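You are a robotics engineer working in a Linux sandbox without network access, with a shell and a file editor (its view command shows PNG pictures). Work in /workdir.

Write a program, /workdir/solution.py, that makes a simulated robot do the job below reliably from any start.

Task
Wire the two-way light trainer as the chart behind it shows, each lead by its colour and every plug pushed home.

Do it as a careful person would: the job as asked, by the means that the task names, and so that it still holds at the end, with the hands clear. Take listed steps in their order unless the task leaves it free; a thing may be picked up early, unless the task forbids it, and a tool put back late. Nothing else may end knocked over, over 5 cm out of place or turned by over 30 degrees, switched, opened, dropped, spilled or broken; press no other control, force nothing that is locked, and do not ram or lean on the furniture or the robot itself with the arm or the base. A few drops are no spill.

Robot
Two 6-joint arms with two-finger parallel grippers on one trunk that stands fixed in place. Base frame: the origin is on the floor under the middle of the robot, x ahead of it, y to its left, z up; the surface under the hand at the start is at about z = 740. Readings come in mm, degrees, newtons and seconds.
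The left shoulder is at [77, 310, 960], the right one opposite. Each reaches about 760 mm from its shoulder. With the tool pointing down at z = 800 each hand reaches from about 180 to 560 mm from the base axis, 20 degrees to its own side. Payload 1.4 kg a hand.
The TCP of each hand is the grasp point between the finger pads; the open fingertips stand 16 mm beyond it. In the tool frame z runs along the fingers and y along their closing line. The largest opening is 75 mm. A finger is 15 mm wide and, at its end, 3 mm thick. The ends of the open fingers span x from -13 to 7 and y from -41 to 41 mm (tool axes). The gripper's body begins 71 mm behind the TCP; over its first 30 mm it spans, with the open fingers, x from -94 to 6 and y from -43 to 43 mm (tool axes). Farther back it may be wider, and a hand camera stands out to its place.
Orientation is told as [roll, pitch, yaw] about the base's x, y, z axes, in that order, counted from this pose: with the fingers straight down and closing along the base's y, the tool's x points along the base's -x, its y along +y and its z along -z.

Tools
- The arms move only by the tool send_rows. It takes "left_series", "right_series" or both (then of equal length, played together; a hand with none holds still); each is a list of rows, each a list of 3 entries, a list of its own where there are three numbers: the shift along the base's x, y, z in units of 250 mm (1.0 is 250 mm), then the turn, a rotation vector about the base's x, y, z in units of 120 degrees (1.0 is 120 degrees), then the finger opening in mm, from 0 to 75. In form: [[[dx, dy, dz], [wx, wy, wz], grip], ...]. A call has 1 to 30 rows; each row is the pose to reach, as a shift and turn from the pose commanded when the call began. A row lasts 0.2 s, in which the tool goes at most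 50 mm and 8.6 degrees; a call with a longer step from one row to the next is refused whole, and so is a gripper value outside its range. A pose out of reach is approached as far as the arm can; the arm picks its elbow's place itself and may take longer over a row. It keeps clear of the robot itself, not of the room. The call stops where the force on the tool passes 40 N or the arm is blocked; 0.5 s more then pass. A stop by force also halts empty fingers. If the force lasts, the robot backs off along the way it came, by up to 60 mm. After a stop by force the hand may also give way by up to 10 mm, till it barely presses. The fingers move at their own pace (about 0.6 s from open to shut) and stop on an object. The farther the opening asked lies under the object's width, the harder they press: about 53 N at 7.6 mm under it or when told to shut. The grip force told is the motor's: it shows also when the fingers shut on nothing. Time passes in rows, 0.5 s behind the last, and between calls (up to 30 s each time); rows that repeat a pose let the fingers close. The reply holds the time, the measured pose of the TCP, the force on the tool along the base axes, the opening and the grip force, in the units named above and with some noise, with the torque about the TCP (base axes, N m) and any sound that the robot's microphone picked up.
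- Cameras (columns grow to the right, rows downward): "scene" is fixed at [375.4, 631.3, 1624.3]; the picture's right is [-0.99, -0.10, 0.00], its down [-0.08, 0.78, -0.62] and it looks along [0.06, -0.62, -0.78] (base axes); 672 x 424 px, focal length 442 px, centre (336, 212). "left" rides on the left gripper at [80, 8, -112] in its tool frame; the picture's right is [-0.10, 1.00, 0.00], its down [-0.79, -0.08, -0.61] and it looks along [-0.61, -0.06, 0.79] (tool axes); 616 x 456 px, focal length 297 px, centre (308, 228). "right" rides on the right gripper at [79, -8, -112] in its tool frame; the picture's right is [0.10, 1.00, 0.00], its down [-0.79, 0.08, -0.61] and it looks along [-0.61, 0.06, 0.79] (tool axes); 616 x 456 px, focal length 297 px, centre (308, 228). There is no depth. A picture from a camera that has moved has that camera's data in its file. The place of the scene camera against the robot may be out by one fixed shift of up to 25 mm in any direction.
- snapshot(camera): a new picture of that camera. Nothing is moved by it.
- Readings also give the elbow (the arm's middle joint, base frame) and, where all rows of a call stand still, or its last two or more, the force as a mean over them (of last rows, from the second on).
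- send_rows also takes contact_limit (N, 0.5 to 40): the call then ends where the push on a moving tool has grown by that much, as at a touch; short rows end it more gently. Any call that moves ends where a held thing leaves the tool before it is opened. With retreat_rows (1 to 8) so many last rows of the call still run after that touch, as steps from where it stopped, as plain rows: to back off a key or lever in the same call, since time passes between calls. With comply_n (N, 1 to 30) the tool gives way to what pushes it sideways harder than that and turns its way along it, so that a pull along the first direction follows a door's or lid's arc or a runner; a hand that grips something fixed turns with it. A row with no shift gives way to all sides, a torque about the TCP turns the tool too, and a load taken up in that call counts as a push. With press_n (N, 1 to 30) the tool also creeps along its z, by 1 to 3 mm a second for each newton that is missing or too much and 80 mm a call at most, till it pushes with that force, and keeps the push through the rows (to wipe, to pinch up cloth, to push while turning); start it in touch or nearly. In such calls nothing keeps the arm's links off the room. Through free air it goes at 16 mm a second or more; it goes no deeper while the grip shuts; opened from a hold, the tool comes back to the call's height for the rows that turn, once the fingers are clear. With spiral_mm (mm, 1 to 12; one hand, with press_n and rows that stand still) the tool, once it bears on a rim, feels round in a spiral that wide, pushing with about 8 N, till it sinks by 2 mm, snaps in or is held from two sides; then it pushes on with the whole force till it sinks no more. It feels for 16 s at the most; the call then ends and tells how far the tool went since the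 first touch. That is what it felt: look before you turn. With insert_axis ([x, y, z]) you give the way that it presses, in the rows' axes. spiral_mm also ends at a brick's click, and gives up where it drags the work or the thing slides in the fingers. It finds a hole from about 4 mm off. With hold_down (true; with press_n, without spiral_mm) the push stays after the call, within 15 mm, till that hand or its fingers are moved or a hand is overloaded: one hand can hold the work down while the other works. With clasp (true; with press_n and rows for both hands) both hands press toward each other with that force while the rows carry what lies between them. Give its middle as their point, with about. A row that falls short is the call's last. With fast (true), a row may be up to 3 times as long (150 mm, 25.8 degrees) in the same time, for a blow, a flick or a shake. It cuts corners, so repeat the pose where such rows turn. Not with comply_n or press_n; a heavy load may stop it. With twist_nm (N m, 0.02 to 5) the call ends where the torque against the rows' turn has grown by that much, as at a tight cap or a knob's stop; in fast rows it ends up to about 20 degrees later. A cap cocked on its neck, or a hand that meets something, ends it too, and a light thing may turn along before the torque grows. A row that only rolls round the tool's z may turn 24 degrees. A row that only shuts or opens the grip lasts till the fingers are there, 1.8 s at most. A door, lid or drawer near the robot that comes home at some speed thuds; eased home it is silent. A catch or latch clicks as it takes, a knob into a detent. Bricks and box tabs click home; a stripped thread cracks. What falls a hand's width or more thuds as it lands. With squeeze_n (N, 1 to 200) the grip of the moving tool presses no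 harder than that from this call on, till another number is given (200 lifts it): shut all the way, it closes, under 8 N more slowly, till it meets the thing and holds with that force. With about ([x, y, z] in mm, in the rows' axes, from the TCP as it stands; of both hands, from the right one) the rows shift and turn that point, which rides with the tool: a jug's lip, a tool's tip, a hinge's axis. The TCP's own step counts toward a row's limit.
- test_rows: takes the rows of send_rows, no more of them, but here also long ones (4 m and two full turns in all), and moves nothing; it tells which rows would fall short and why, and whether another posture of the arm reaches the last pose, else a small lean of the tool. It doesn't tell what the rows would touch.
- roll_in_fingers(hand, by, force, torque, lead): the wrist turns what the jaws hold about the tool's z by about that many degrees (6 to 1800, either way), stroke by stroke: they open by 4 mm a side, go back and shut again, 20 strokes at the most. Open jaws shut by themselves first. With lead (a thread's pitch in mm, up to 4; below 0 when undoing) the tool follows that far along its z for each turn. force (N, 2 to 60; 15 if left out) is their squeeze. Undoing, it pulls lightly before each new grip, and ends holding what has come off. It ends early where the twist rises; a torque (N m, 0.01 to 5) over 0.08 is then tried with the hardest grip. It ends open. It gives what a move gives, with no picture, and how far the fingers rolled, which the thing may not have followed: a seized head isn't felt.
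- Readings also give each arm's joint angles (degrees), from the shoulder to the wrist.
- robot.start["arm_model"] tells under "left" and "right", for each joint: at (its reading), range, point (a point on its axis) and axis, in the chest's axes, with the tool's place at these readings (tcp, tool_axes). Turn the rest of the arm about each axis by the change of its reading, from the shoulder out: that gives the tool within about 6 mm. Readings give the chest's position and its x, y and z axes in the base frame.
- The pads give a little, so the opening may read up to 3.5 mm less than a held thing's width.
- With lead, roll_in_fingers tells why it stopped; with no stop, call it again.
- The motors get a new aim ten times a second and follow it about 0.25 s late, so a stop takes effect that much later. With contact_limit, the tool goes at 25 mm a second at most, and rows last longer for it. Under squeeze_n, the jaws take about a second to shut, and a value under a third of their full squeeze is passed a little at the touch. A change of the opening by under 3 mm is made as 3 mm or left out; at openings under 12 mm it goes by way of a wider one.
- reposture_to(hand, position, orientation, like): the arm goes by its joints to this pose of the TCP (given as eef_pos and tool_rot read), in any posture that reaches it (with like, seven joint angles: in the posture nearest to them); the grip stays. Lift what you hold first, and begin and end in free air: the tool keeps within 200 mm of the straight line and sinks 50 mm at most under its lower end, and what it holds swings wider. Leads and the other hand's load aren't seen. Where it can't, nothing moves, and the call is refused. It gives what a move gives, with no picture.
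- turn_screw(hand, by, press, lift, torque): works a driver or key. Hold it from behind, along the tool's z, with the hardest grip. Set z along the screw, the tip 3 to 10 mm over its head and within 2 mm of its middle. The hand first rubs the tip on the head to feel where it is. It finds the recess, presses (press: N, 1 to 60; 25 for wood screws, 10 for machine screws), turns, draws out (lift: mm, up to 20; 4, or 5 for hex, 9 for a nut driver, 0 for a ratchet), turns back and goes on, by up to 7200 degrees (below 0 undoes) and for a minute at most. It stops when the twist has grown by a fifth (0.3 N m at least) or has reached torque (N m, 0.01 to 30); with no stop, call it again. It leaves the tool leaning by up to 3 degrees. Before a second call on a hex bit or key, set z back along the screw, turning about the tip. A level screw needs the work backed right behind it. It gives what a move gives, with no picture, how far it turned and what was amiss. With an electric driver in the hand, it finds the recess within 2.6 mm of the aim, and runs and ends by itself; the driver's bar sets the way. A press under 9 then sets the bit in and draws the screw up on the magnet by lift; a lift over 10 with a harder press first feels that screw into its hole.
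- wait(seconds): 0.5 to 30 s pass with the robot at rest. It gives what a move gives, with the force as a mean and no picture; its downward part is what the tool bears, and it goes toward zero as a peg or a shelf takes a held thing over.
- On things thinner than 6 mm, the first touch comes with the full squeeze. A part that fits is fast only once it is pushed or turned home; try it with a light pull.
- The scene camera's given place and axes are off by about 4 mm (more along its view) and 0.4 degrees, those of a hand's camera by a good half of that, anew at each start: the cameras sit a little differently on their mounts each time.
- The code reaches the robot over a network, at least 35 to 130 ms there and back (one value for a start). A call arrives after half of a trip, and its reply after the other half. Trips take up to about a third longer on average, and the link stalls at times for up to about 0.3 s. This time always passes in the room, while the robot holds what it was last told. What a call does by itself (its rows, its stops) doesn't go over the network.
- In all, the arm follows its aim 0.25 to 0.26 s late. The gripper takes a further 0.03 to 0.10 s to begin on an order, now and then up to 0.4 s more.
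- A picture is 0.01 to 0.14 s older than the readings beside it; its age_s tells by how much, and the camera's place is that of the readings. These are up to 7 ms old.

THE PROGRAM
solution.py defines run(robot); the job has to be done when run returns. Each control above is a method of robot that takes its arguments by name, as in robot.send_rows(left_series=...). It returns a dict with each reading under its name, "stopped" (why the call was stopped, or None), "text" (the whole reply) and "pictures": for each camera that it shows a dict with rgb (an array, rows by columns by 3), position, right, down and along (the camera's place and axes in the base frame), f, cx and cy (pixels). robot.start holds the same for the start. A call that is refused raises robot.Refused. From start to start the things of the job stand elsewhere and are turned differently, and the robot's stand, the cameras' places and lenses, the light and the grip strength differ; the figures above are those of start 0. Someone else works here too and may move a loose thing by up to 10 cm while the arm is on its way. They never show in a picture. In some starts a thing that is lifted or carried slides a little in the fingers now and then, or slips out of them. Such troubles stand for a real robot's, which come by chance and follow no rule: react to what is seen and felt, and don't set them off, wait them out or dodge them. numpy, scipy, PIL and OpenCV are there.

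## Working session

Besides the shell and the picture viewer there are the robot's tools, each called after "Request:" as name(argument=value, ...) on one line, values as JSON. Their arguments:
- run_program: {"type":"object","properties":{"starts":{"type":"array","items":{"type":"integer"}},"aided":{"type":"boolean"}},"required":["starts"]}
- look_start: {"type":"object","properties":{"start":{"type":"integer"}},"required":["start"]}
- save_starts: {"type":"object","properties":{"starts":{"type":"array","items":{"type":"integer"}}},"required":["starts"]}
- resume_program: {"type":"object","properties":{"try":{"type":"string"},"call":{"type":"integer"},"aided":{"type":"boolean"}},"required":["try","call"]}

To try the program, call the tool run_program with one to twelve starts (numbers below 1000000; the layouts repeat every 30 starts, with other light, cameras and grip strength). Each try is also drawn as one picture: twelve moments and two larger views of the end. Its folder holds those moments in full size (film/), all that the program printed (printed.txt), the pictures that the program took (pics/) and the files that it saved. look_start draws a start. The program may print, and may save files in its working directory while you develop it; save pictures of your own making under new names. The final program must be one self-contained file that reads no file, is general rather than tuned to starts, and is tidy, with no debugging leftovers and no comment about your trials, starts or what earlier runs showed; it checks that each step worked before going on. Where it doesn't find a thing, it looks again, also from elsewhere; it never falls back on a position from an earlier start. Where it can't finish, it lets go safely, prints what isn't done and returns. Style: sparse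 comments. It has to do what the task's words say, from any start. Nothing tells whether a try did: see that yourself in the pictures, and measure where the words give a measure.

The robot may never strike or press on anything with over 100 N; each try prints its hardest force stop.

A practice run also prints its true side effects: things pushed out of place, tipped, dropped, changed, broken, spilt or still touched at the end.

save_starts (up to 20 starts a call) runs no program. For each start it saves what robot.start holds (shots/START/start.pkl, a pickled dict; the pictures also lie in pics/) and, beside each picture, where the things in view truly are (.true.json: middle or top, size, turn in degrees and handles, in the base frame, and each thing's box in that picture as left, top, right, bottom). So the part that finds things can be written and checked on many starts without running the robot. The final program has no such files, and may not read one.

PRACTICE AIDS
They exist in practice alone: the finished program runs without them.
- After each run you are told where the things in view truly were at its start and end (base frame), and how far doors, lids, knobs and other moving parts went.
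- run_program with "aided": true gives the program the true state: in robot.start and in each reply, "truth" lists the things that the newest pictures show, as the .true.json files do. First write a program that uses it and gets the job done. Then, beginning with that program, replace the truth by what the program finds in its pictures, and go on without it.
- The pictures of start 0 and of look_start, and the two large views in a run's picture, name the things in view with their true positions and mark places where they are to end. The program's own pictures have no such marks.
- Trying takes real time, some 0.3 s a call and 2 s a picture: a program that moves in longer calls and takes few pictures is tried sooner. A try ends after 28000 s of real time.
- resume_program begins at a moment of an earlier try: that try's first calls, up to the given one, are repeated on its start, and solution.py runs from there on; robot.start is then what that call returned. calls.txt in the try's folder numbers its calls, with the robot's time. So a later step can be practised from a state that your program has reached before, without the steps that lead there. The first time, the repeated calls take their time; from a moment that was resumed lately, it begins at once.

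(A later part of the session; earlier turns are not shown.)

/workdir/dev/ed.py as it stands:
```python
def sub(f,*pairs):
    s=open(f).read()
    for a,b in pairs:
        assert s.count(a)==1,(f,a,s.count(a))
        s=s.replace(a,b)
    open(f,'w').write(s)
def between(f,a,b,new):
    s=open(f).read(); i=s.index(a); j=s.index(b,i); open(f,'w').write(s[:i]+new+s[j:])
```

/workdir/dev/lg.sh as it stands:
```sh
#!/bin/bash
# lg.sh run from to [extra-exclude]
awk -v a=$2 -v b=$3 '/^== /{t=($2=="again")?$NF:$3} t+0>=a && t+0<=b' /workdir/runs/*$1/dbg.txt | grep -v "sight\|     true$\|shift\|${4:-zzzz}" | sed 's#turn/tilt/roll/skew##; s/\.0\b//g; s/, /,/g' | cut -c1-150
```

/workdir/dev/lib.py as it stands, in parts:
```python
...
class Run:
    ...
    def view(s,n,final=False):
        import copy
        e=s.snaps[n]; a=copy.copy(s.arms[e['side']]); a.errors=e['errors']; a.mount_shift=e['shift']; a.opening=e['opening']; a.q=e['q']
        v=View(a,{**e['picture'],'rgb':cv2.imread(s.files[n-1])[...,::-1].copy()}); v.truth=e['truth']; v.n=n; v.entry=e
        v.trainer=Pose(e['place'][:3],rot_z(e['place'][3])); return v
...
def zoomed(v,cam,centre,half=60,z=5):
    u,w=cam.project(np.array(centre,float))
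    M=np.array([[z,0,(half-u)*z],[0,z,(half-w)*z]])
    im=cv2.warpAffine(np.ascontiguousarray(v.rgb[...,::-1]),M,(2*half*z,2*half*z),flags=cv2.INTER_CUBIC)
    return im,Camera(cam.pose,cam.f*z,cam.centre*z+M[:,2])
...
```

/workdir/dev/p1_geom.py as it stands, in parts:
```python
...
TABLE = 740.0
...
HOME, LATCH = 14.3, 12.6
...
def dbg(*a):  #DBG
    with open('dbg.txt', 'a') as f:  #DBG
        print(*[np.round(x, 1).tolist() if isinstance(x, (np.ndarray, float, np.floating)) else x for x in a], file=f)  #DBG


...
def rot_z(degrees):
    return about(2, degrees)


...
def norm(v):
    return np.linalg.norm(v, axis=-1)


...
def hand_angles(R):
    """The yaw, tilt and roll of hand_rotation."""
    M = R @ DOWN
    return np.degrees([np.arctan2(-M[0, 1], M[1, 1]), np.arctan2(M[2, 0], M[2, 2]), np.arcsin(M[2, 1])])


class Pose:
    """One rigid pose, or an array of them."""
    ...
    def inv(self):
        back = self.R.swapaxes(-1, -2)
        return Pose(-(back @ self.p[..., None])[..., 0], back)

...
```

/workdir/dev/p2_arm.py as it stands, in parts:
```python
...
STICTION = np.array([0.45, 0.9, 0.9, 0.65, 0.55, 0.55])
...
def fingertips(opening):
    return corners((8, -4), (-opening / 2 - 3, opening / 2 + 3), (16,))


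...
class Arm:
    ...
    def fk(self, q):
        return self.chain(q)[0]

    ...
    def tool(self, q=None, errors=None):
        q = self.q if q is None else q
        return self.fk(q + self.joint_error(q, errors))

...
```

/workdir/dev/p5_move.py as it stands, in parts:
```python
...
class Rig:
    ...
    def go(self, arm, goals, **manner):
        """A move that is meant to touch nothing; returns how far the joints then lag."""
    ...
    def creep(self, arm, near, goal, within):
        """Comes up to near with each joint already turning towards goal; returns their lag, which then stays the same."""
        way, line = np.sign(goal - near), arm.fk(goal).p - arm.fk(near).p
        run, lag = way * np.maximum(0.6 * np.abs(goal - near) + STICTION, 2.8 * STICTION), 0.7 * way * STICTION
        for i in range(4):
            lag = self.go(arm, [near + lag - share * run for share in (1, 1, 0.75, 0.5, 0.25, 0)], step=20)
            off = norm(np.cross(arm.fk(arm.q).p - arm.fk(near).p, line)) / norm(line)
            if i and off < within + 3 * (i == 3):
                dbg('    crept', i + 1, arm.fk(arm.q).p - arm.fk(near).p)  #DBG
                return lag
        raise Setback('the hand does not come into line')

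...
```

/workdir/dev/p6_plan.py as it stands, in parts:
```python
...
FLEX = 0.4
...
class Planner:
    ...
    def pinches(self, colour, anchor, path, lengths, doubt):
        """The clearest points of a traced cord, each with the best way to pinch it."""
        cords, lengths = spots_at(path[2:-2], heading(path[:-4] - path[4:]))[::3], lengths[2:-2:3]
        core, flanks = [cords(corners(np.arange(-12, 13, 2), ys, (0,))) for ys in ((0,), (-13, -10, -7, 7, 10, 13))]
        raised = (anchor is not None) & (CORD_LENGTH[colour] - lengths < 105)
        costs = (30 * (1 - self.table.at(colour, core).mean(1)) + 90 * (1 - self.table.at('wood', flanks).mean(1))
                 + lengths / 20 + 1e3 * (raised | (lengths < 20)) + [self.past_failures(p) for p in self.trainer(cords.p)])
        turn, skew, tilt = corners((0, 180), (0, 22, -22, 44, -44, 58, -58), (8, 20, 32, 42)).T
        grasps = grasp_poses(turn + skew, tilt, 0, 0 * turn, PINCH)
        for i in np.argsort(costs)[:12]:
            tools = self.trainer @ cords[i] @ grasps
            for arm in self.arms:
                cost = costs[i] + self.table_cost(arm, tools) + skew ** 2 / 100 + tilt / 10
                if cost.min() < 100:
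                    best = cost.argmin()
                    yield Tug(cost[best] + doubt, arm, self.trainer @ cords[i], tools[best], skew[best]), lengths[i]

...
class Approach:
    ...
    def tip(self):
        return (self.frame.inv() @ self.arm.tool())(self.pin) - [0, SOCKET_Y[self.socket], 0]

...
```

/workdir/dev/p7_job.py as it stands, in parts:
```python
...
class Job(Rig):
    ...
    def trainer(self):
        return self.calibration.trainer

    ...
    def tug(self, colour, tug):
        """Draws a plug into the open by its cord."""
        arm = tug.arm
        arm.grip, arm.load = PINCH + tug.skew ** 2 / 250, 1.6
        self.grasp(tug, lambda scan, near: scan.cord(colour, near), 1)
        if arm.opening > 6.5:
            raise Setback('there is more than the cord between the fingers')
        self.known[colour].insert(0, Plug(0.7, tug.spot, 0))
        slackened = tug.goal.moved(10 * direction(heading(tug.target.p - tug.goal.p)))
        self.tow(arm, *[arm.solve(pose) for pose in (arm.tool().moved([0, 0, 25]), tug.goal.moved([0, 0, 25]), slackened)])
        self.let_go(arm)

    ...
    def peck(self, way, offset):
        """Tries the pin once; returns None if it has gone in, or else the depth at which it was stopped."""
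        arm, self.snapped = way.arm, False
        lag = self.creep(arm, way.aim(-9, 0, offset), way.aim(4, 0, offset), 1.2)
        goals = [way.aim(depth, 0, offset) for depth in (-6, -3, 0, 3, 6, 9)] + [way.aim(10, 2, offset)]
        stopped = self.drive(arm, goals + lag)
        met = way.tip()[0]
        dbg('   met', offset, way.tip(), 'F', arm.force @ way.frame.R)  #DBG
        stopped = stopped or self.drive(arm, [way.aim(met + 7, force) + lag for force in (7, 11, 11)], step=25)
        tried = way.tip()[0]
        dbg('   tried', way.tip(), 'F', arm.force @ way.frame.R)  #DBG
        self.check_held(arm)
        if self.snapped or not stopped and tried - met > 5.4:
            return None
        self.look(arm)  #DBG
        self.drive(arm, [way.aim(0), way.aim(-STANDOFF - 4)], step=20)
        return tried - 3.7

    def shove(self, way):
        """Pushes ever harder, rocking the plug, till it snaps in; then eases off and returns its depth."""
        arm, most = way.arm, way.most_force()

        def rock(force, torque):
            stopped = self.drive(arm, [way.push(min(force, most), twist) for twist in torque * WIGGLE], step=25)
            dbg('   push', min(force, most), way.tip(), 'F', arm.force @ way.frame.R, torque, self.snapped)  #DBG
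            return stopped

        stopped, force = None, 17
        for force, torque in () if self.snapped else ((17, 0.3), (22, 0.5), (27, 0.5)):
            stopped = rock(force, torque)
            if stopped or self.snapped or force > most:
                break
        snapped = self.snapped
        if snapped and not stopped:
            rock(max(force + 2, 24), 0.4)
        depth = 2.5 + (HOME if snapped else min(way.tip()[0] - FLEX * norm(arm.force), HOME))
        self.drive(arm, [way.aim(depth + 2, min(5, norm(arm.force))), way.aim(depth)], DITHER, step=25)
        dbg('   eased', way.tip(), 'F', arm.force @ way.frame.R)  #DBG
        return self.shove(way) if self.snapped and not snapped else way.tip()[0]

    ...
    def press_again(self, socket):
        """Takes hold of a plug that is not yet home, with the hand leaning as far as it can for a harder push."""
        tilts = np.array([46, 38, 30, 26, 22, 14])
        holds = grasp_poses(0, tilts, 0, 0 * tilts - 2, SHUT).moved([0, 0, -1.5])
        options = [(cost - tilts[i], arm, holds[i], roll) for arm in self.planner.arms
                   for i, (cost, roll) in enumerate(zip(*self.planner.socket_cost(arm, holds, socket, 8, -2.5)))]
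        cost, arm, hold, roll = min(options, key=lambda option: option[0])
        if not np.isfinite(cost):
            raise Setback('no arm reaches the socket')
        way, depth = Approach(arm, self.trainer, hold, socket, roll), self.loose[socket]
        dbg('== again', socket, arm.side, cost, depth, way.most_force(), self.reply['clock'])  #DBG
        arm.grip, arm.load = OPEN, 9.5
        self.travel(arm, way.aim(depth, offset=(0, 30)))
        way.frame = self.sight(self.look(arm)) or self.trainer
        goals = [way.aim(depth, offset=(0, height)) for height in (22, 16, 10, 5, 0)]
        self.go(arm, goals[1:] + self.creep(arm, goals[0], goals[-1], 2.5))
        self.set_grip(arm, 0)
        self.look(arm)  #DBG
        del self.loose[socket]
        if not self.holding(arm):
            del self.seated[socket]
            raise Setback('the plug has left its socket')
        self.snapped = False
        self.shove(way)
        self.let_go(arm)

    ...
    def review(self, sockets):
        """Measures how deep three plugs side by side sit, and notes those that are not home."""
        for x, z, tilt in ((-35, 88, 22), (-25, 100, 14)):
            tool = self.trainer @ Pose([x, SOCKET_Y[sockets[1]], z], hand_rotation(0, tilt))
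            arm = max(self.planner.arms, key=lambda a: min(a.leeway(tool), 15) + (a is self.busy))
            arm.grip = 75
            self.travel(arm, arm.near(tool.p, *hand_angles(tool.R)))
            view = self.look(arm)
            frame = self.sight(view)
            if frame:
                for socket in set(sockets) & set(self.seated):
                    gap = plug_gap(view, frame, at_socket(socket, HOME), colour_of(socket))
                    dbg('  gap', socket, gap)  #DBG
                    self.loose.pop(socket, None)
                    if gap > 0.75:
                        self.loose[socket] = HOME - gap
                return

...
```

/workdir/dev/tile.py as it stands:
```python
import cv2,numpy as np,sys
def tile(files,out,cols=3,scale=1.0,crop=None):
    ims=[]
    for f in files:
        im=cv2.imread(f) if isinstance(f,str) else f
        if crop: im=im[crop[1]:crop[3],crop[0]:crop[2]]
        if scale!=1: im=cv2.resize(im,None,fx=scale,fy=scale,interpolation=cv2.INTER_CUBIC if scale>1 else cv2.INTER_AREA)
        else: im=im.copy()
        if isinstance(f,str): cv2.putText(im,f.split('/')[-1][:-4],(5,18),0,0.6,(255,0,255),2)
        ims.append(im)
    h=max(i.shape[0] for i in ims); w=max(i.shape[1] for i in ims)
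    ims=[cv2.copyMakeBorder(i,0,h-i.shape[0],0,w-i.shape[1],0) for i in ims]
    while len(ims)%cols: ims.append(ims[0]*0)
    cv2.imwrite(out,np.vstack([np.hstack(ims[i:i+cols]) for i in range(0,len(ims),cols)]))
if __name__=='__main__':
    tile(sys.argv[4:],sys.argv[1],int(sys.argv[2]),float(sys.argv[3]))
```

View /workdir/dev/t.png

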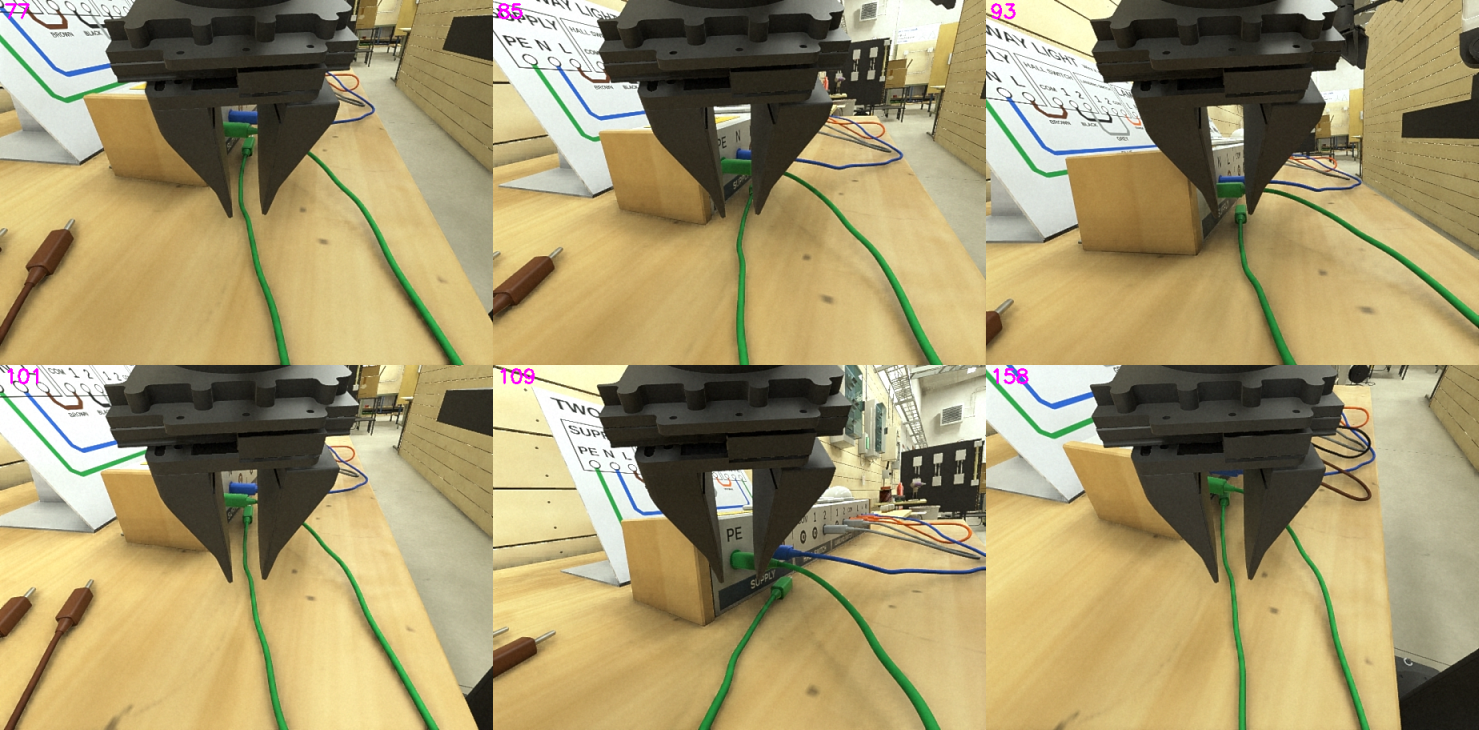

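```bash
cd /workdir/dev && cat > t_pinch.py <<'E'
from lib import *
import re
num=lambda l:[float(x) for x in re.findall(r'-?\d+\.?\d*',l)]
rows=[]
for d in sorted(glob.glob('/workdir/runs/%s'%sys.argv[1])):
    if not os.path.isdir(d) or not os.path.exists(d+'/log.pkl'): continue
    r=Run(d.split('/')[-1]); last=None; prev=None
    for i,(t,e) in enumerate(r.log):
        if t=='snap': last=e
        if t=='move' and e['by'][-1]=='set_grip' and 'tug' in e['by'] and 'grasp' in e['by']:
            a=r.arms[e['side']]; tool=a.tool(e['q'],last['errors']); yaw,tilt,roll=hand_angles(tool.R)
            nxt=[]
            for t2,e2 in r.log[i+1:]:
                if t2=='move' and 'tow' in e2['by']: nxt.append(e2['opening'])
                else: break
            rows.append((e['opening'],tilt,roll,prev['opening'],prev['F'][2],e['F'][2],tool(fingertips(0))[:,2].min()-TABLE,min(nxt,default=-1),len(nxt),d[-11:],round(e['clock'])))
        if t=='move': prev=e
for r in sorted(rows): print(np.round(r[:9],1),*r[9:])
E
python3 t_pinch.py '02[5-9]*'
```

```text
[ 0.   7.8 -1.7 18.  11.3 10.7  2.6 -1.   0. ] 025_start11 1315
[ 0.   8.2 -0.3 18.1  8.   4.8  0.2 -1.   0. ] 025_start13 740
[ 0.  20.5  0.3 17.9  6.2  5.9  1.2 -1.   0. ] 029_start18 944
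[ 0.  32.   0.6 18.1  6.4  4.4 -0.2 -1.   0. ] 025_start13 819
[ 0.  42.   0.5 18.1  5.3  4.6  1.4 -1.   0. ] 025_start13 856
[ 0.  42.3  0.2 31.   3.4  1.7 -0.3 -1.   0. ] 025_start17 794
[ 0.  42.3  0.6 18.1  5.1  5.  -0.2 -1.   0. ] 025_start13 781
[ 0.  42.8 -0.1 26.2  2.8  0.5 -0.1 -1.   0. ] 029_start25 592
[ 0.  42.8  0.4 31.   5.4  3.4  0.8 -1.   0. ] 029_start17 961
[ 0.2 20.  -0.2 17.9  6.4  7.9 -0.9 -1.   0. ] 029_start22 848
[ 0.2 20.  -0.1 17.9  7.5  6.  -0.5 -1.   0. ] 029_start22 927
[ 0.7 42.3 -0.2 20.2  8.1  5.  -0.3 -1.   0. ] 029_start22 888
[ 0.9 31.9 -0.3 18.4  9.3  7.9 -1.3 -1.   0. ] 029_start22 763
[ 0.9 32.1 -0.3 17.9  6.8  3.  -0.7 -1.   0. ] 029_start22 489
[ 0.9 42.  -0.3 17.9  5.9  6.2 -1.3 -1.   0. ] 029_start22 803
[ 1.2  8.  -0.5 18.   4.5  2.9 -1.  -1.   0. ] 029_start17 1719
[ 1.2 42.6 -0.5 17.9  6.5  6.9  1.3 -1.   0. ] 029_start18 1659
[ 1.4 19.9 -0.3 17.9  4.2  5.5 -1.2 -1.   0. ] 029_start22 722
[ 1.5  8.1 -0.2 17.8  5.9  6.8  0.9 -1.   0. ] 025_start13 1356
[ 1.6  7.6  0.5 17.7  6.6  2.7  2.4 -1.   0. ] 029_start17 1552
[ 1.6  7.8  0.  17.9  6.5  6.7  0.8 -1.   0. ] 029_start18 1805
[ 1.6  8.   0.1 18.3  7.4  9.2 -0.2 -1.   0. ] 029_start17 603
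[ 1.6  8.1 -1.1 18.   7.6  8.5  2.3 -1.   0. ] 029_start17 1481
[ 1.6  8.2 -1.4 17.4  6.7  7.5  0.8 -1.   0. ] 029_start17 1584
[ 1.6  8.3  0.4 18.   6.   7.1 -0.5 -1.   0. ] 029_start17 378
[ 1.6  8.4  0.7 18.   4.9  0.4  2.1 -1.   0. ] 029_start17 554
[ 1.6 19.9 -0.1 17.9  6.   3.5  1.2 -1.   0. ] 029_start18 1634
[ 1.7  7.8 -0.2 18.   5.4  4.2  1.2  1.7  3. ] 029_start19 358
[ 1.7  8.   0.3 18.   7.4  8.2  0.7  1.4  1. ] 029_start19 529
[ 1.8  7.8 -0.1 17.8  7.4  2.8 -0.1  1.8  5. ] 029_start24 244
[ 1.9  7.9 -0.1 18.   8.1  7.1 -0.9  1.9  2. ] /025_start5 421
[ 1.9 31.9  0.5 17.8  4.7  5.9  0.7  1.9  3. ] 025_start13 1545
[ 1.9 43.   0.5 17.4  5.7  3.6  2.   1.9  3. ] 025_start13 1651
[ 2.   7.9  0.2 18.  10.6  5.5  0.3  2.   3. ] 025_start29 526
[ 2.1  8.   0.5 18.2  6.8  6.1 -0.4  2.1  5. ] 029_start22 613
[ 2.2  6.7  0.5 17.7 10.6 11.   1.9  1.9  4. ] 029_start17 912
[ 2.2  8.1  0.3 17.6  8.2  6.2  0.3  2.2  5. ] 025_start11 1421
[ 2.2  8.4 -0.4 17.6  4.3  5.7  3.3  2.2  2. ] 025_start11 951
[ 2.2 20.  -0.2 18.   7.3  6.7 -0.6  2.2  2. ] 025_start17 513
[ 2.3  6.8 -0.2 17.9  5.5  6.8  0.6  2.3  5. ] 029_start18 1830
[ 2.3 32.4 -0.6 17.6  4.8  3.1  1.9  2.3  3. ] 029_start18 1702
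[ 2.4  8.2 -1.  17.8  5.3  5.2 -1.7  2.4  3. ] 029_start24 774
[ 2.5  7.8 -0.4 17.9  5.4  4.2  0.1  2.5  5. ] 029_start22 1330
[ 2.5  8.1 -0.3 18.   6.6  4.7 -0.4  2.5  4. ] 025_start11 1476
[ 2.5  8.3  1.5 18.6  9.  11.   2.6  1.6  1. ] 029_start17 876
[ 2.5  8.4  0.8 18.3  9.3  6.3 -0.5  2.5  4. ] 029_start17 1767
[ 2.6  8.3 -0.4 18.2  4.2  4.7 -1.2  2.6  3. ] 025_start14 76
[ 2.8  7.6  0.1 18.1  8.6  6.1  1.1  2.8  5. ] 029_start25 469
[ 2.8  8.6  0.8 17.7  5.2  4.6  1.2  2.8  2. ] 029_start17 1516
[ 2.9  8.4 -0.6 18.   7.2  4.3  3.1  2.9  3. ] 025_start11 912
[ 3.   7.9 -0.2 18.1  5.8  6.7  0.6  3.   3. ] 025_start13 1722
[ 3.1  7.9 -0.3 18.3  8.7  8.2  1.8  2.8  3. ] 029_start17 1620
[ 3.5  8.1  1.2 18.6  6.4  4.7  1.2  3.5  4. ] 029_start19 554
[ 4.3  7.7  0.7 18.  21.7 21.  -0.   4.7  2. ] 029_start17 806
[ 4.7  8.5  0.5 17.7 10.7 11.2  0.6  4.7  4. ] 029_start17 640
```

```bash
cd /workdir/dev && for s in 18 21 22 26; do grep -B7 "SETBACK the hand does not" /workdir/runs/029_start$s/dbg.txt | grep -v "sight\|scan" | cut -c1-150; echo; done; cat > t_line.py <<'E'
from lib import *
r=Run(sys.argv[1]); t0,t1=float(sys.argv[2]),float(sys.argv[3])
for t,e in r.log:
    if t=='snap': last=e
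    if t=='move' and t0<=e['clock']<=t1:
        a=r.arms[e['side']]; T=Pose(last['place'][:3],rot_z(last['place'][3]))
        tool=a.tool(e['q'],last['errors'])
        print(round(e['clock']),e['by'],T.inv()(tool.p).round(1),hand_angles(tool.R).round(),'lag',(e['cmd']-e['q']).round(1),'F',e['F'].round(),e['opening'])
E
```

```text
   hold [-0.6, -0.1, -0.5] 109
   hold [-0.6, -0.0, -0.1] 95
  seen [-15.5, 0.8, 6.9] [([-44.2, 11.8, 5.7], 1, 91)]
  setback with plug: the hand does not come into line
  rest 1.2 [-56.0, 144.0, -20.0]
    crept 2 [0.1, -0.3, 0.4]
  SETBACK the hand does not come into line

   tried [4.9, 2.9, 0.5] F [-11.5, -2.2, 6.3]
    crept 3 [-0.4, 0.2, 0.2]
   met (0, -2.5) [0.9, -0.1, -7.5] F [-5.1, 1.1, 1.4]
   tried [4.0, 2.0, -7.0] F [-11.1, -2.2, 1.8]
  setback with plug: the hand does not come into line
  rest 5.4 [-104.0, -180.0, -60.0]
    crept 2 [-0.3, -0.8, 1.4]
  SETBACK the hand does not come into line

  landing 4.5 [-118.0, -63.0] -79.3
   hold [0.1, -0.1, -0.3] 74
  seen [-12.5, -3.6, 10.3] [([-24.8, -1.7, 8.7], 0, 91)]
  setback with plug: the hand does not come into line
  rest 0.1 [-80.0, 36.0, 0.0]
    crept 2 [0.5, 0.5, -1.7]
  SETBACK the hand does not come into line
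--
 plan green 11 right 7.0 7.0 0.0 [-73.1, 164.9] -72.0 turn/tilt/roll/skew 0.0 25.0 0.0 10.0 True
  !! lag [0.7, -0.8, 3.5, -1.5, -0.6, 0.4] q [45.9, 76.9, 23.0, 84.3, 113.4, 110.3] F [-2.6, -1.8, 0.5]
  !! lag [0.5, 1.9, -5.8, 4.9, 0.4, -0.0] q [45.4, 83.5, 13.5, 86.3, 113.0, 109.7] F [-0.1, -1.1, 0.1]
  !! lag [0.4, -0.1, -1.4, 3.7, 0.2, 0.0] q [45.6, 81.3, 16.2, 85.9, 113.2, 109.2] F [-0.2, -0.9, 0.0]
  !! lag [0.5, 1.1, -4.0, 4.4, 0.5, 0.2] q [45.4, 79.0, 21.7, 84.8, 112.8, 109.1] F [-0.2, -1.1, -1.0]
  !! lag [0.3, 1.5, -3.0, 5.4, 0.3, -0.1] q [45.7, 79.6, 18.3, 84.3, 113.1, 109.6] F [0.7, 1.4, -0.3]
  SETBACK the hand does not come into line

   tried [3.9, -2.3, -2.9] F [-9.4, 2.4, 0.3]
    crept 4 [-1.5, -1.7, -2.7]
   met (0, -2.5) [0.8, 0.6, -5.6] F [-5.9, -2.8, 0.5]
   tried [3.8, -1.3, -4.3] F [-12.0, -0.7, 3.0]
  setback with plug: the hand does not come into line
  rest 0.3 [-68.0, 162.0, 0.0]
    crept 2 [2.3, 0.6, -1.3]
  SETBACK the hand does not come into line
```

```bash
cd /workdir/dev && python3 t_line.py 029_start18 232 256 | cut -c1-170; echo; python3 t_line.py 029_start22 80 105 | cut -c1-170; echo; python3 t_line.py 029_start26 310 334 | cut -c1-170; echo;  python3 t_line.py 029_start21 990 1012 | cut -c1-170
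```

```text
232 ['plug_in', 'lift', 'tow'] [-79.6 -58.8 -22.1] [46. 34.  0.] lag [-0.1 -0.5 -0.2  1.1  0.2 -0.3] F [ 1.  0. -1.] 10.9
233 ['plug_in', 'lift', 'tow'] [-80.2 -67.9  15.7] [46. 33.  0.] lag [-0.1 -0.4 -0.4  0.  -0.6 -0.4] F [-2.  1. -2.] 10.9
234 ['bring', 'carry', 'tow'] [-80.1 -81.5  55.8] [45. 33.  0.] lag [ 0.   0.1 -1.   0.4 -0.2 -0.3] F [-2.  1. -2.] 10.9
236 ['bring', 'carry', 'tow'] [-83.  -42.5  80.5] [46. 33.  0.] lag [ 0.3  0.9 -0.8 -0.5  0.5  0.5] F [-2. -1.  1.] 10.9
236 ['bring', 'carry', 'tow'] [-86.1   2.7  81.4] [46. 32.  0.] lag [ 0.5  1.2 -0.9 -0.6  0.5  0.6] F [-2. -0. -1.] 10.9
237 ['bring', 'carry', 'tow'] [-89.7  50.8  81.9] [46. 33.  0.] lag [ 0.2  1.3 -1.  -0.5  0.2  0.3] F [-1. -1.  0.] 10.9
239 ['bring', 'carry', 'tow'] [-89.6 107.2  82.9] [32. 30.  1.] lag [ 0.2  1.  -0.9  0.3  0.1  0.4] F [-1. -2. -0.] 10.9
240 ['bring', 'carry', 'tow'] [-95.5 154.1  83.3] [12. 30. -0.] lag [ 0.   1.6 -1.9  0.8  0.1  0.4] F [-2. -3. -0.] 10.9
241 ['bring', 'carry', 'tow'] [-95.5 185.2  83.6] [-1. 34.  0.] lag [ 0.2  1.6 -1.8  1.   0.2  0.8] F [-2. -3. -0.] 10.9
242 ['plug_in', 'insert', 'tow'] [-68.7 185.4  36.1] [-2. 34. -0.] lag [ 0.   1.4 -1.1 -0.1 -0.6  0.2] F [-1. -1. -0.] 10.9
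243 ['plug_in', 'insert', 'tow'] [-66.5 185.7  18.3] [-2. 34. -1.] lag [-0.1  1.2 -0.7 -0.6 -0.6  0.1] F [-1. -2.  0.] 10.9
244 ['move', 'go', 'drive'] [-54.7 189.   19.3] [-1. 34.  0.] lag [-0.1  1.1 -0.6  0.2 -0.6  0.1] F [-2. -2. -0.] 10.9
246 ['creep', 'go', 'drive'] [-47.4 185.4  16.5] [-2. 34.  0.] lag [-0.2  1.3 -1.2  0.4 -0.8 -0.5] F [-3. -1.  0.] 10.9
248 ['creep', 'go', 'drive'] [-47.4 191.3  15.4] [-1. 33.  0.] lag [-0.3  1.1 -0.3 -0.1 -0.5 -0.3] F [-1. -2. -0.] 10.9
249 ['creep', 'go', 'drive'] [-51.8 184.7   6.1] [-2. 33. -0.] lag [-0.4  1.1 -1.8  0.7 -0.8 -0.5] F [-1. -1. -0.] 10.9
251 ['creep', 'go', 'drive'] [-44.7 190.3  19.8] [-2. 34.  0.] lag [-0.4  1.2 -0.6 -0.  -1.  -0.4] F [-3. -3. -0.] 10.9
252 ['lay_down', 'carry', 'tow'] [-44.2 177.6  52.1] [-2. 34. -0.] lag [-0.1 -0.8  0.4  0.2 -0.3 -0.3] F [ 2.  2. -1.] 10.9
254 ['lay_down', 'carry', 'tow'] [-97.5 160.2  70.8] [-8. 32. -1.] lag [-0.  -0.6 -0.6  0.2  0.3  0.6] F [-0. -0. -2.] 10.9
255 ['lay_down', 'carry', 'tow'] [-96.2 149.6  83.3] [-21.  33.   0.] lag [-0.3  0.5  0.1 -0.3  0.2  0.1] F [-3. -2. -1.] 10.9
256 ['plug_in', 'lay_down', 'tow'] [-76.9 147.2  42.2] [-22.  34.   0.] lag [-0.2  1.  -0.3 -0.7 -0.2 -0.5] F [-1. -1.  1.] 10.9

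80 ['bring', 'fly', 'tow'] [ 38.2 271.5 399. ] [-18.  67.   0.] lag [-0.1 -0.1  0.2  0.4  0.6  0.5] F [-3.  1. -3.] 10.8
87 ['move', 'go', 'drive'] [ -71.5 -132.3  394.1] [-56.  86.  -0.] lag [ 0.5 -0.1  0.5 -1.3  0.2 -0.1] F [-2.  4. -1.] 10.8
94 ['move', 'go', 'drive'] [-90.3 -35.6 235.9] [-52.  72.  -0.] lag [ 0.2 -1.8  0.9 -0.1  0.3 -0. ] F [ 0. -1. -0.] 10.8
95 ['bring', 'fly', 'tow'] [-89.6 -11.7 195.9] [-35.  61.   0.] lag [ 0.5  0.4 -0.5  1.5  0.4  0.9] F [-1.  2. -1.] 10.8
96 ['bring', 'fly', 'tow'] [-92.2  -0.5 161.3] [-24.  51.  -1.] lag [ 0.   0.5  0.3  0.3 -0.1  0.7] F [-2.  2. -1.] 10.8
97 ['bring', 'fly', 'tow'] [-95.7  10.  124.2] [-13.  43.  -1.] lag [-0.4  0.8  0.1  0.5  0.1  1.1] F [-1.  3. -1.] 11.0
98 ['bring', 'fly', 'tow'] [-94.9  23.6  87.6] [-1. 34. -0.] lag [-0.4  0.9  0.1  0.3 -0.3  1. ] F [-3.  4. -1.] 11.0
99 ['plug_in', 'insert', 'tow'] [-85.2  28.4  70.2] [-0. 34.  0.] lag [-0.1  0.9 -0.2 -0.5 -0.6  0.2] F [-1. -0.  0.] 11.0
100 ['plug_in', 'insert', 'tow'] [-65.3  22.5  27.7] [ 0. 35. -1.] lag [-0.4  1.2  0.9 -0.6 -1.2 -0.2] F [ 0. -2.  1.] 11.0
101 ['move', 'go', 'drive'] [-56.6  24.5  21.5] [ 0. 35. -0.] lag [-0.3  1.  -0.   0.1 -1.  -0.1] F [-2.  2.  0.] 11.0
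103 ['creep', 'go', 'drive'] [-49.5  26.5  20. ] [ 0. 35. -1.] lag [-0.4  1.4 -0.8  1.1 -1.  -0.1] F [-1.  1.  0.] 10.8
105 ['creep', 'go', 'drive'] [-53.1  26.6  10.6] [ 1. 33.  0.] lag [-0.5  0.6  0.6 -0.  -1.1 -0.6] F [-2.  3. -0.] 10.8

311 ['insert', 'peck', 'drive'] [-57.2 186.6   0.4] [-3. 32. -0.] lag [ 0.3 -1.5  0.9 -0.4  0.7  0.3] F [ 2.  2. -0.] 11.0
313 ['creep', 'go', 'drive'] [-47.6 190.   10.1] [-3. 34.  1.] lag [-0.3  0.8 -0.4  0.4 -0.  -0.2] F [-2. -2.  1.] 11.0
315 ['creep', 'go', 'drive'] [-48.9 187.7   6.4] [-3. 34.  0.] lag [-0.3  1.  -1.1  1.  -0.  -0.5] F [-2. -2.  0.] 11.0
317 ['creep', 'go', 'drive'] [-47.6 188.9  10.5] [-3. 34.  0.] lag [-0.4  1.2 -0.9  0.8 -0.3 -0.3] F [-1. -1.  0.] 11.0
318 ['creep', 'go', 'drive'] [-49.7 186.5   5.1] [-3. 33. -0.] lag [-0.3  1.1 -1.3  0.8 -0.1 -0.2] F [-2. -1.  1.] 11.0
320 ['insert', 'peck', 'drive'] [-38.  188.4   5.8] [-2. 32. -1.] lag [-1.4  0.8 -0.9 -2.9  1.5  0.1] F [-6. -2.  0.] 11.0
322 ['insert', 'peck', 'drive'] [-35.1 186.9   6.8] [-3. 32. -1.] lag [-3.3 -0.1 -1.4 -9.3  6.   0.1] F [-12.   0.   3.] 11.0
324 ['insert', 'peck', 'drive'] [-55.1 184.2   0.4] [-3. 32. -0.] lag [ 0.7 -1.4  0.7 -0.1  0.9  0.8] F [1. 2. 1.] 11.0
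326 ['creep', 'go', 'drive'] [-47.5 189.4  14.4] [-3. 34.  1.] lag [-0.2  1.  -1.   1.1  0.1 -0.1] F [-2. -2. -0.] 11.0
327 ['creep', 'go', 'drive'] [-47.1 189.7  14.4] [-3. 34.  0.] lag [-0.3  0.9 -0.4  0.7 -0.  -0.3] F [-2. -1.  1.] 11.0
329 ['creep', 'go', 'drive'] [-50.5 185.9  10.4] [-3. 33. -0.] lag [-0.3  1.  -1.   0.7 -0.2 -0.4] F [-2. -2. -1.] 11.0
331 ['creep', 'go', 'drive'] [-45.5 190.9  16. ] [-3. 34.  0.] lag [-0.3  0.8 -0.2  0.5 -0.2 -0.4] F [-2. -2.  1.] 11.0
332 ['lay_down', 'carry', 'tow'] [-47.7 179.3  47.1] [-3. 33. -1.] lag [-0.4 -1.3  0.7  0.1 -0.1 -0.2] F [ 2.  4. -0.] 11.0
334 ['lay_down', 'carry', 'tow'] [-97.9 161.8  70. ] [-3. 33. -1.] lag [-0.1 -1.  -0.1 -0.   0.4 -0.1] F [ 1.  2. -0.] 11.0

990 ['creep', 'go', 'drive'] [ -44.1 -153.1    9.9] [ 0. 32. -1.] lag [-0.1  1.2 -1.5  1.7 -0.1  0. ] F [-2.  3.  0.] 11.0
992 ['creep', 'go', 'drive'] [ -46.6 -153.1   10.7] [ 1. 32.  0.] lag [-0.2  1.3 -1.4  1.4 -0.5 -0.3] F [-2.  2.  0.] 11.0
994 ['creep', 'go', 'drive'] [ -46.9 -152.8    8.8] [ 0. 32.  0.] lag [-0.2  1.4 -1.6  1.4 -0.6 -0.2] F [-1.  1. -0.] 11.0
996 ['insert', 'peck', 'drive'] [ -36.2 -152.6    4.7] [-0. 30.  1.] lag [-1.2  1.3 -2.1 -0.9  1.7 -0. ] F [-5.  1.  1.] 11.0
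997 ['insert', 'peck', 'drive'] [ -33.3 -150.7    5. ] [-0. 31.  1.] lag [-3.5  0.6 -2.3 -6.6  7.1  0.2] F [-11.  -2.   2.] 11.0
999 ['insert', 'peck', 'drive'] [ -52.9 -147.4   -0.7] [ 1. 31.  1.] lag [ 0.7 -1.3  0.2  0.2  0.7  0.6] F [ 2. -1. -0.] 11.0
1000 ['creep', 'go', 'drive'] [ -42.9 -155.5   17.9] [ 0. 33. -1.] lag [-0.2  1.1 -0.9  1.5 -0.3 -0.1] F [-1.  2.  0.] 11.0
1002 ['creep', 'go', 'drive'] [ -47.  -151.2   12. ] [ 1. 32.  0.] lag [-0.1  0.9 -0.7  1.  -0.5 -0.3] F [-2.  3.  0.] 11.0
1004 ['creep', 'go', 'drive'] [ -48.4 -150.5    8.8] [ 0. 32.  0.] lag [-0.1  0.9 -1.6  1.4 -0.4 -0.3] F [-2.  2. -0.] 11.0
1006 ['creep', 'go', 'drive'] [ -45.9 -154.4   17.6] [ 0. 32. -0.] lag [-0.1  1.3 -1.5  1.5 -0.2 -0.2] F [-1.  1. -0.] 11.0
1007 ['lay_down', 'carry', 'tow'] [ -46.9 -141.    45.9] [ 0. 32.  0.] lag [-0.1 -1.1 -0.5  1.3 -0.2 -0.1] F [ 1. -2. -1.] 11.0
1009 ['lay_down', 'carry', 'tow'] [ -97.8 -141.4   69.9] [-12.  29.   1.] lag [ 0.  -0.9 -0.4  0.6 -0.3 -0.3] F [ 1. -0. -0.] 11.0
1010 ['lay_down', 'carry', 'tow'] [-105.5 -161.9   69.8] [-45.  30.  -1.] lag [ 0.1 -0.8 -0.5  0.6 -0.1 -0.2] F [ 2. -2. -0.] 11.0
1011 ['lay_down', 'carry', 'tow'] [-108.3 -170.7   69.4] [-59.  33.  -0.] lag [ 0.2 -1.2  0.1  0.1  0.4 -0.2] F [ 2. -4. -1.] 11.0
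1012 ['plug_in', 'lay_down', 'tow'] [-106.4 -174.6   63.3] [-59.  35.  -0.] lag [ 0.2  0.5  0.2  0.1  0.5 -0.1] F [0. 1. 0.] 11.0
```

```bash
cd /workdir/dev && python3 - <<'E'
from ed import sub
sub('p5_move.py',("""        run, lag = way * np.maximum(0.6 * np.abs(goal - near) + STICTION, 2.8 * STICTION), 0.7 * way * STICTION
        for i in range(4):
            lag = self.go(arm, [near + lag - share * run for share in (1, 1, 0.75, 0.5, 0.25, 0)], step=20)
            off = norm(np.cross(arm.fk(arm.q).p - arm.fk(near).p, line)) / norm(line)
            if i and off < within + 3 * (i == 3):
                dbg('    crept', i + 1, arm.fk(arm.q).p - arm.fk(near).p)  #DBG
                return lag
""","""        run, lead = way * np.maximum(0.6 * np.abs(goal - near) + STICTION, 2.8 * STICTION), 0.7 * way * STICTION
        for i in range(6):
            lag = self.go(arm, [near + lead - share * run for share in (1, 1, 0.75, 0.5, 0.25, 0)], step=20)
            off = norm(np.cross(arm.fk(arm.q).p - arm.fk(near).p, line)) / norm(line)
            if i and off < within + 1.2 * max(0, i - 2):
                dbg('    crept', i + 1, arm.fk(arm.q).p - arm.fk(near).p)  #DBG
                return lag
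            lead = (lead + lag) / 2 if i else lag
"""))
sub('p7_job.py',("tried - met > 5.4","tried - met > 4.4"),("PINCH + tug.skew ** 2 / 250, 1.6","PINCH + tug.skew ** 2 / 250, 0.45"),
("    def shove(self, way):","    def shove(self, way, least=0):"),
("min(way.tip()[0] - FLEX * norm(arm.force), HOME))","np.clip(way.tip()[0] - FLEX * norm(arm.force), least, HOME))"),
("        self.snapped = False\n        self.shove(way)\n","        self.snapped = False\n        self.shove(way, min(depth + 1, HOME))\n"),
("if gap > 0.75:","if gap > 0.65:"))
sub('p6_plan.py',("skew ** 2 / 100 + tilt / 10","skew ** 2 / 100 + 0.45 * (tilt - 6)"),("(8, 20, 32, 42)).T","(7, 14, 22, 32, 42)).T"))
E
./lg.sh 029_start18 520 960 "crept\|met \|tried\|push" | head -90
```

```text
== black 524.5 [0,1,5,7,10,11]
  scan 57 black 0.56/0.00@[38,-347,97] 0.51/0.00@[83,-340,98] true [47,-335,99] [92,-328,99]
 plan black 4 right 8.8 8.8 0.10000000149011612 [37.6,-346.6] 97.4  0 25 -8 -10 True
  !! lag [-0.2,-2.4,8.1,-5.3,0.5,-0.4] q [-23.3,67.3,30.6,82.6,63.6,-110.6] F [-3.1,1.5,-0.3]
  scan 58 black 0.57/0.02@[36,-350,99] true [47,-335,99] [92,-328,99]
  !! lag [0.6,-2.6,3.2,-2,1.3,-0.2] q [-24,70.3,42.9,70.7,63.3,-112.9] F [-0.6,0.1,1.2]
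  touch [1.7,0.6,-1.6] gap -1.5 F [-1.9,1.3,3.8]
  grip 11.3
  lifted 59 11.3 stray [0,0,0]
   hold [0.2,0,-0] 71
  landing 6.5 [-102,-67] -75.8
  !! caught [0.5,2,-9.5,6.5,1.8,-0.4] F [-1.6,0.1,-1]
  setback with plug: a lead is caught
  rest 24.4 [-80,-252,60]
    relieved [-2.5,0.3,14.7] -0.8
  SETBACK a lead is caught
== black 581.3 [0,1,5,7,10,11]
  !! lag [-0.3,3.8,-6.2,3.7,-0.4,-0.2] q [44,55.3,40.8,74.2,97.5,45.7] F [-3,-3.2,-2.5]
  scan 62 black 0.63/0.00@[-80,-251,64] true [-75,-242,57] [70,-338,142]
 plan black 4 right 0.4 0.4 0 [-80.4,-251.2] 63.8  0 34 0 0 True
  scan 63 black 0.36/0.39@[-81,-244,56] true [-75,-242,57] [70,-338,142]
  touch [0.3,-0.4,-0.7] gap -0.9 F [-3.5,-0.2,7.8]
  grip 10.9
  lifted 64 10.9 stray [0,0,0]
   hold [-2.8,-0.5,3.3] 55
  landing 7.2 [-102,-57] -74.6
   hold [-1.2,-0.4,-0.5] 77
  seen [-17.9,2.4,3] [([-46.9,13,4.4],1,76)]
   hold [0.7,0.1,3.4] 59
  seen [-18.7,-0.4,-10.6] [([-43.8,10.1,-9.6],1,75)]
  setback with plug: the pin does not find the socket
  rest 3.4 [-56,72,-60]
  SETBACK the pin does not find the socket
== black 746.7 [0,1,5,7,10,11]
  scan 79 black 0.63/0.01@[-137,-49,-111] 0.55/0.00@[-58,78,-59] 0.38/0.11@[-135,-35,85] true [-59,89,-53] [-137,-53,77]
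 plan black 4 left 0.4 0.4 0 [-137.3,-48.9] -111  0 34 0 0 True
  !! lag [-0.6,2.6,-3.9,1.7,-1.2,-0.2] q [49.9,66.7,36.6,60.8,62.6,-57] F [-3,2.6,0.1]
  scan 80 black 0.60/0.29@[-140,-56,-105] true [-59,89,-53] [-137,-53,77]
  touch [2.3,2.1,5.3] gap 5.2 F [-0.1,1.7,3.9]
  grip 10.9
  lifted 81 10.9 stray [0,8,0]
   hold [-3.5,-0.5,1.9] 47
  landing 17.8 [-110,-37] -76
   hold [-4,-1.5,4] 66
  seen [-20.8,-4.6,1.3] [([-48.7,5.1,2.4],-179,78)]
   eased [3,-1.9,4.3] F [-1.4,0.5,0.1]
  setback with plug: the plug has not gone in
  rest 1.1 [-56,90,0]
  SETBACK the plug has not gone in
== black 871.8 [0,1,5,7,10,11]
  scan 88 black 0.56/0.00@[-55,85,27] true [-120,-19,-169] [-43,100,-172]
 plan black 4 right 2 2 1 [-54.5,85.1] 26.6  0 25 0 0 True
  scan 89 black 0.39/0.03@[-52,92,-3] true [-120,-19,-169] [-43,100,-172]
  SETBACK the lead is not where it was
== black 885.9 [0,1,5,7,10,11]
  scan 92 black 0.59/0.00@[-54,86,27] true [-120,-19,-169] [-43,100,-172]
 plan black 6 right 16.6 16.6 0 [-54,85.8] 26.8  0 34 -8 -10 True
  scan 93 black 0.45/0.12@[-54,93,-18] true [-120,-19,-169] [-43,100,-172]
  SETBACK the lead is not where it was
== black 896.7 [0,1,5,7,10,11]
  scan 96 black 0.58/0.00@[-54,86,26] true [-120,-19,-169] [-43,100,-172]
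 plan black 6 right 25.5 25.5 0 [-53.9,86.4] 26.1  0 34 -8 20 True
  scan 97 black 0.38/0.12@[-51,102,-24] true [-120,-19,-169] [-43,100,-172]
  SETBACK the lead is not where it was
== black 909.2 [0,1,5,7,10,11]
  scan 100 black 0.60/0.00@[-54,86,27] true [-120,-19,-169] [-43,100,-172]
 plan black 6 right 34.3 34.3 0 [-54.1,86] 26.8  0 34 8 -20 True
 tug 42.1 right [-141.9,74.1] [-151.5,-15.3] [-86.2,52.4] 46.2
  scan 101 black 0.46/0.16@[-56,91,-18] true [-120,-19,-169] [-43,100,-172]
  SETBACK the lead is not where it was
== black 921.7 [0,1,5,7,10,11]
  scan 104 black 0.58/0.00@[-55,86,26] true [-120,-19,-169] [-43,100,-172]
 plan black 4 right 45.2 45.2 0 [-54.6,86.3] 25.7  0 34 8 10 True
 tug 41.2 left [-100.4,75.8] [-125.4,10.3] [-89.7,46.1] 48.8
  touch [-0.2,0.4,2.5] gap 4.2 F [-0.8,0.6,6.2]
  grip 0
  SETBACK the fingers are empty
== black 947.9 [0,1,5,7,10,11]
  scan 108 black 0.60/0.00@[-52,104,36] true [-124,-11,-107] [-43,121,-157]
 plan black 6 right 0.4 0.4 0 [-52.3,104.4] 36.1  0 34 0 0 True
  scan 109 black 0.39/0.17@[-51,116,-4] true [-124,-11,-107] [-43,121,-157]
  SETBACK the lead is not where it was
```

```bash
cd /workdir/dev && grep -h "!! caught" /workdir/runs/02[5-9]*/dbg.txt | cut -c12-100; grep -h -B1 "held back" /workdir/runs/02[5-9]*/dbg.txt | grep lag | cut -c1-140; python3 -c "
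from lib import *
r=Run('029_start18')
ims=[]
for n,p in ((63,(-81,-244)),(79,(-137,-49)),(80,(-140,-56)),(81,None),(88,(-50,90)),(89,(-50,92))):
    v=r.view(n); cam=v.camera
    im,c=zoomed(v,cam,v.trainer([*p,-34]),62,4) if p else zoomed(v,v.in_hand,[3,0,11],62,4)
    im=im[::-1,::-1].copy(); cv2.putText(im,str(n),(5,22),0,0.8,(255,0,255),2); ims.append(im)
tile(ims,'t.png',3,1.0)
"
```

```text
 [-1.0, -0.6, -0.1, 6.2, 4.5, -0.6] F [0.6, 7.1, -5.5]
 [-0.7, -0.3, 0.6, 5.8, 1.0, -0.1] F [3.3, -5.8, -0.9]
 [0.0, -5.7, -0.5, 7.5, 4.5, -2.1] F [10.7, 8.5, -17.2]
 [-1.1, -0.1, -0.2, 5.8, 6.4, -1.2] F [1.2, 6.7, -4.9]
 [3.1, -2.3, -0.1, 1.4, -6.4, 2.5] F [7.7, -6.4, -7.2]
 [1.6, -0.2, -0.7, 0.3, -6.7, 0.8] F [1.5, -6.1, -3.9]
 [-3.3, -0.7, -0.0, 1.6, 9.5, -3.7] F [1.2, 10.9, -1.4]
 [0.4, -4.4, -0.4, 2.7, 2.8, 0.7] F [8.9, 0.4, -15.8]
 [3.8, 0.3, -0.1, -0.7, -6.8, 3.3] F [3.0, 7.0, -1.2]
 [-0.1, -4.0, -0.4, 3.3, -0.3, -1.2] F [6.7, 4.5, -9.1]
 [-0.1, -1.9, 1.1, 6.8, 1.2, -1.2] F [6.9, 4.9, -4.7]
 [2.7, 0.5, -1.5, 0.4, -3.1, 0.8] F [1.5, 6.4, 0.6]
 [-0.7, -0.3, 2.9, 6.6, 0.7, -0.7] F [3.9, 6.3, 0.0]
 [4.8, 0.1, -0.9, 0.2, -7.6, 1.0] F [4.4, 11.0, -2.2]
 [-2.5, -2.2, 1.4, 9.4, 4.9, -3.7] F [7.3, 14.2, -7.4]
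 [-1.3, -1.1, -0.6, 0.7, 8.2, 0.8] F [7.7, 3.7, 1.1]
 [0.0, 0.0, 0.0, 0.0, 0.0, 0.0] F [0.2, 0.0, -0.7]
 [-1.4, -2.5, 0.3, 5.9, 3.0, -1.6] F [3.0, -8.4, -4.8]
 [0.2, -2.8, 0.6, 6.5, 1.4, -1.2] F [4.5, -5.0, -5.3]
 [0.1, -3.3, 0.1, 4.5, 0.8, 0.1] F [5.6, 0.7, -9.2]
 [-0.3, -2.2, -4.4, -7.7, -1.0, 0.1] F [-2.4, 0.4, -14.7]
 [1.5, 0.2, -2.6, -3.6, -6.7, 0.9] F [-4.2, -9.6, 0.5]
 [2.6, -0.1, -1.7, -5.4, -7.5, 2.0] F [-5.7, -10.0, 0.3]
 [0.5, 2.0, -9.5, 6.5, 1.8, -0.4] F [-1.6, 0.1, -1.0]
 [0.6, -2.9, -0.4, 3.1, -3.0, 0.7] F [2.1, -0.5, -9.1]
 [-0.1, -0.3, 2.0, 6.3, -0.0, -0.1] F [4.7, 5.8, -0.5]
 [-1.3, 0.5, 1.0, 4.3, 3.5, -1.8] F [3.3, -5.1, -1.2]
  !! lag [-0.5, 1.4, 1.0, 4.6, 0.6, -0.6] q [47.1, 32.5, 115.8, -10.0, 83.4, -10.7] F [1.2, 3.2, 1.3]
  !! lag [-0.1, 1.5, 1.4, 3.3, 0.8, -0.8] q [51.3, 43.4, 92.0, 26.9, 124.2, 67.0] F [2.5, 3.0, 0.7]
  !! lag [-0.9, -0.5, 1.2, 1.0, 5.6, -0.1] q [-70.0, 11.2, 143.2, 25.5, 113.7, 96.0] F [6.1, 1.6, 2.7]
  !! lag [1.5, 1.2, 0.9, 2.8, -7.7, 1.6] q [39.5, 20.5, 137.6, -12.2, 115.5, 30.3] F [5.8, 4.3, 2.0]
```

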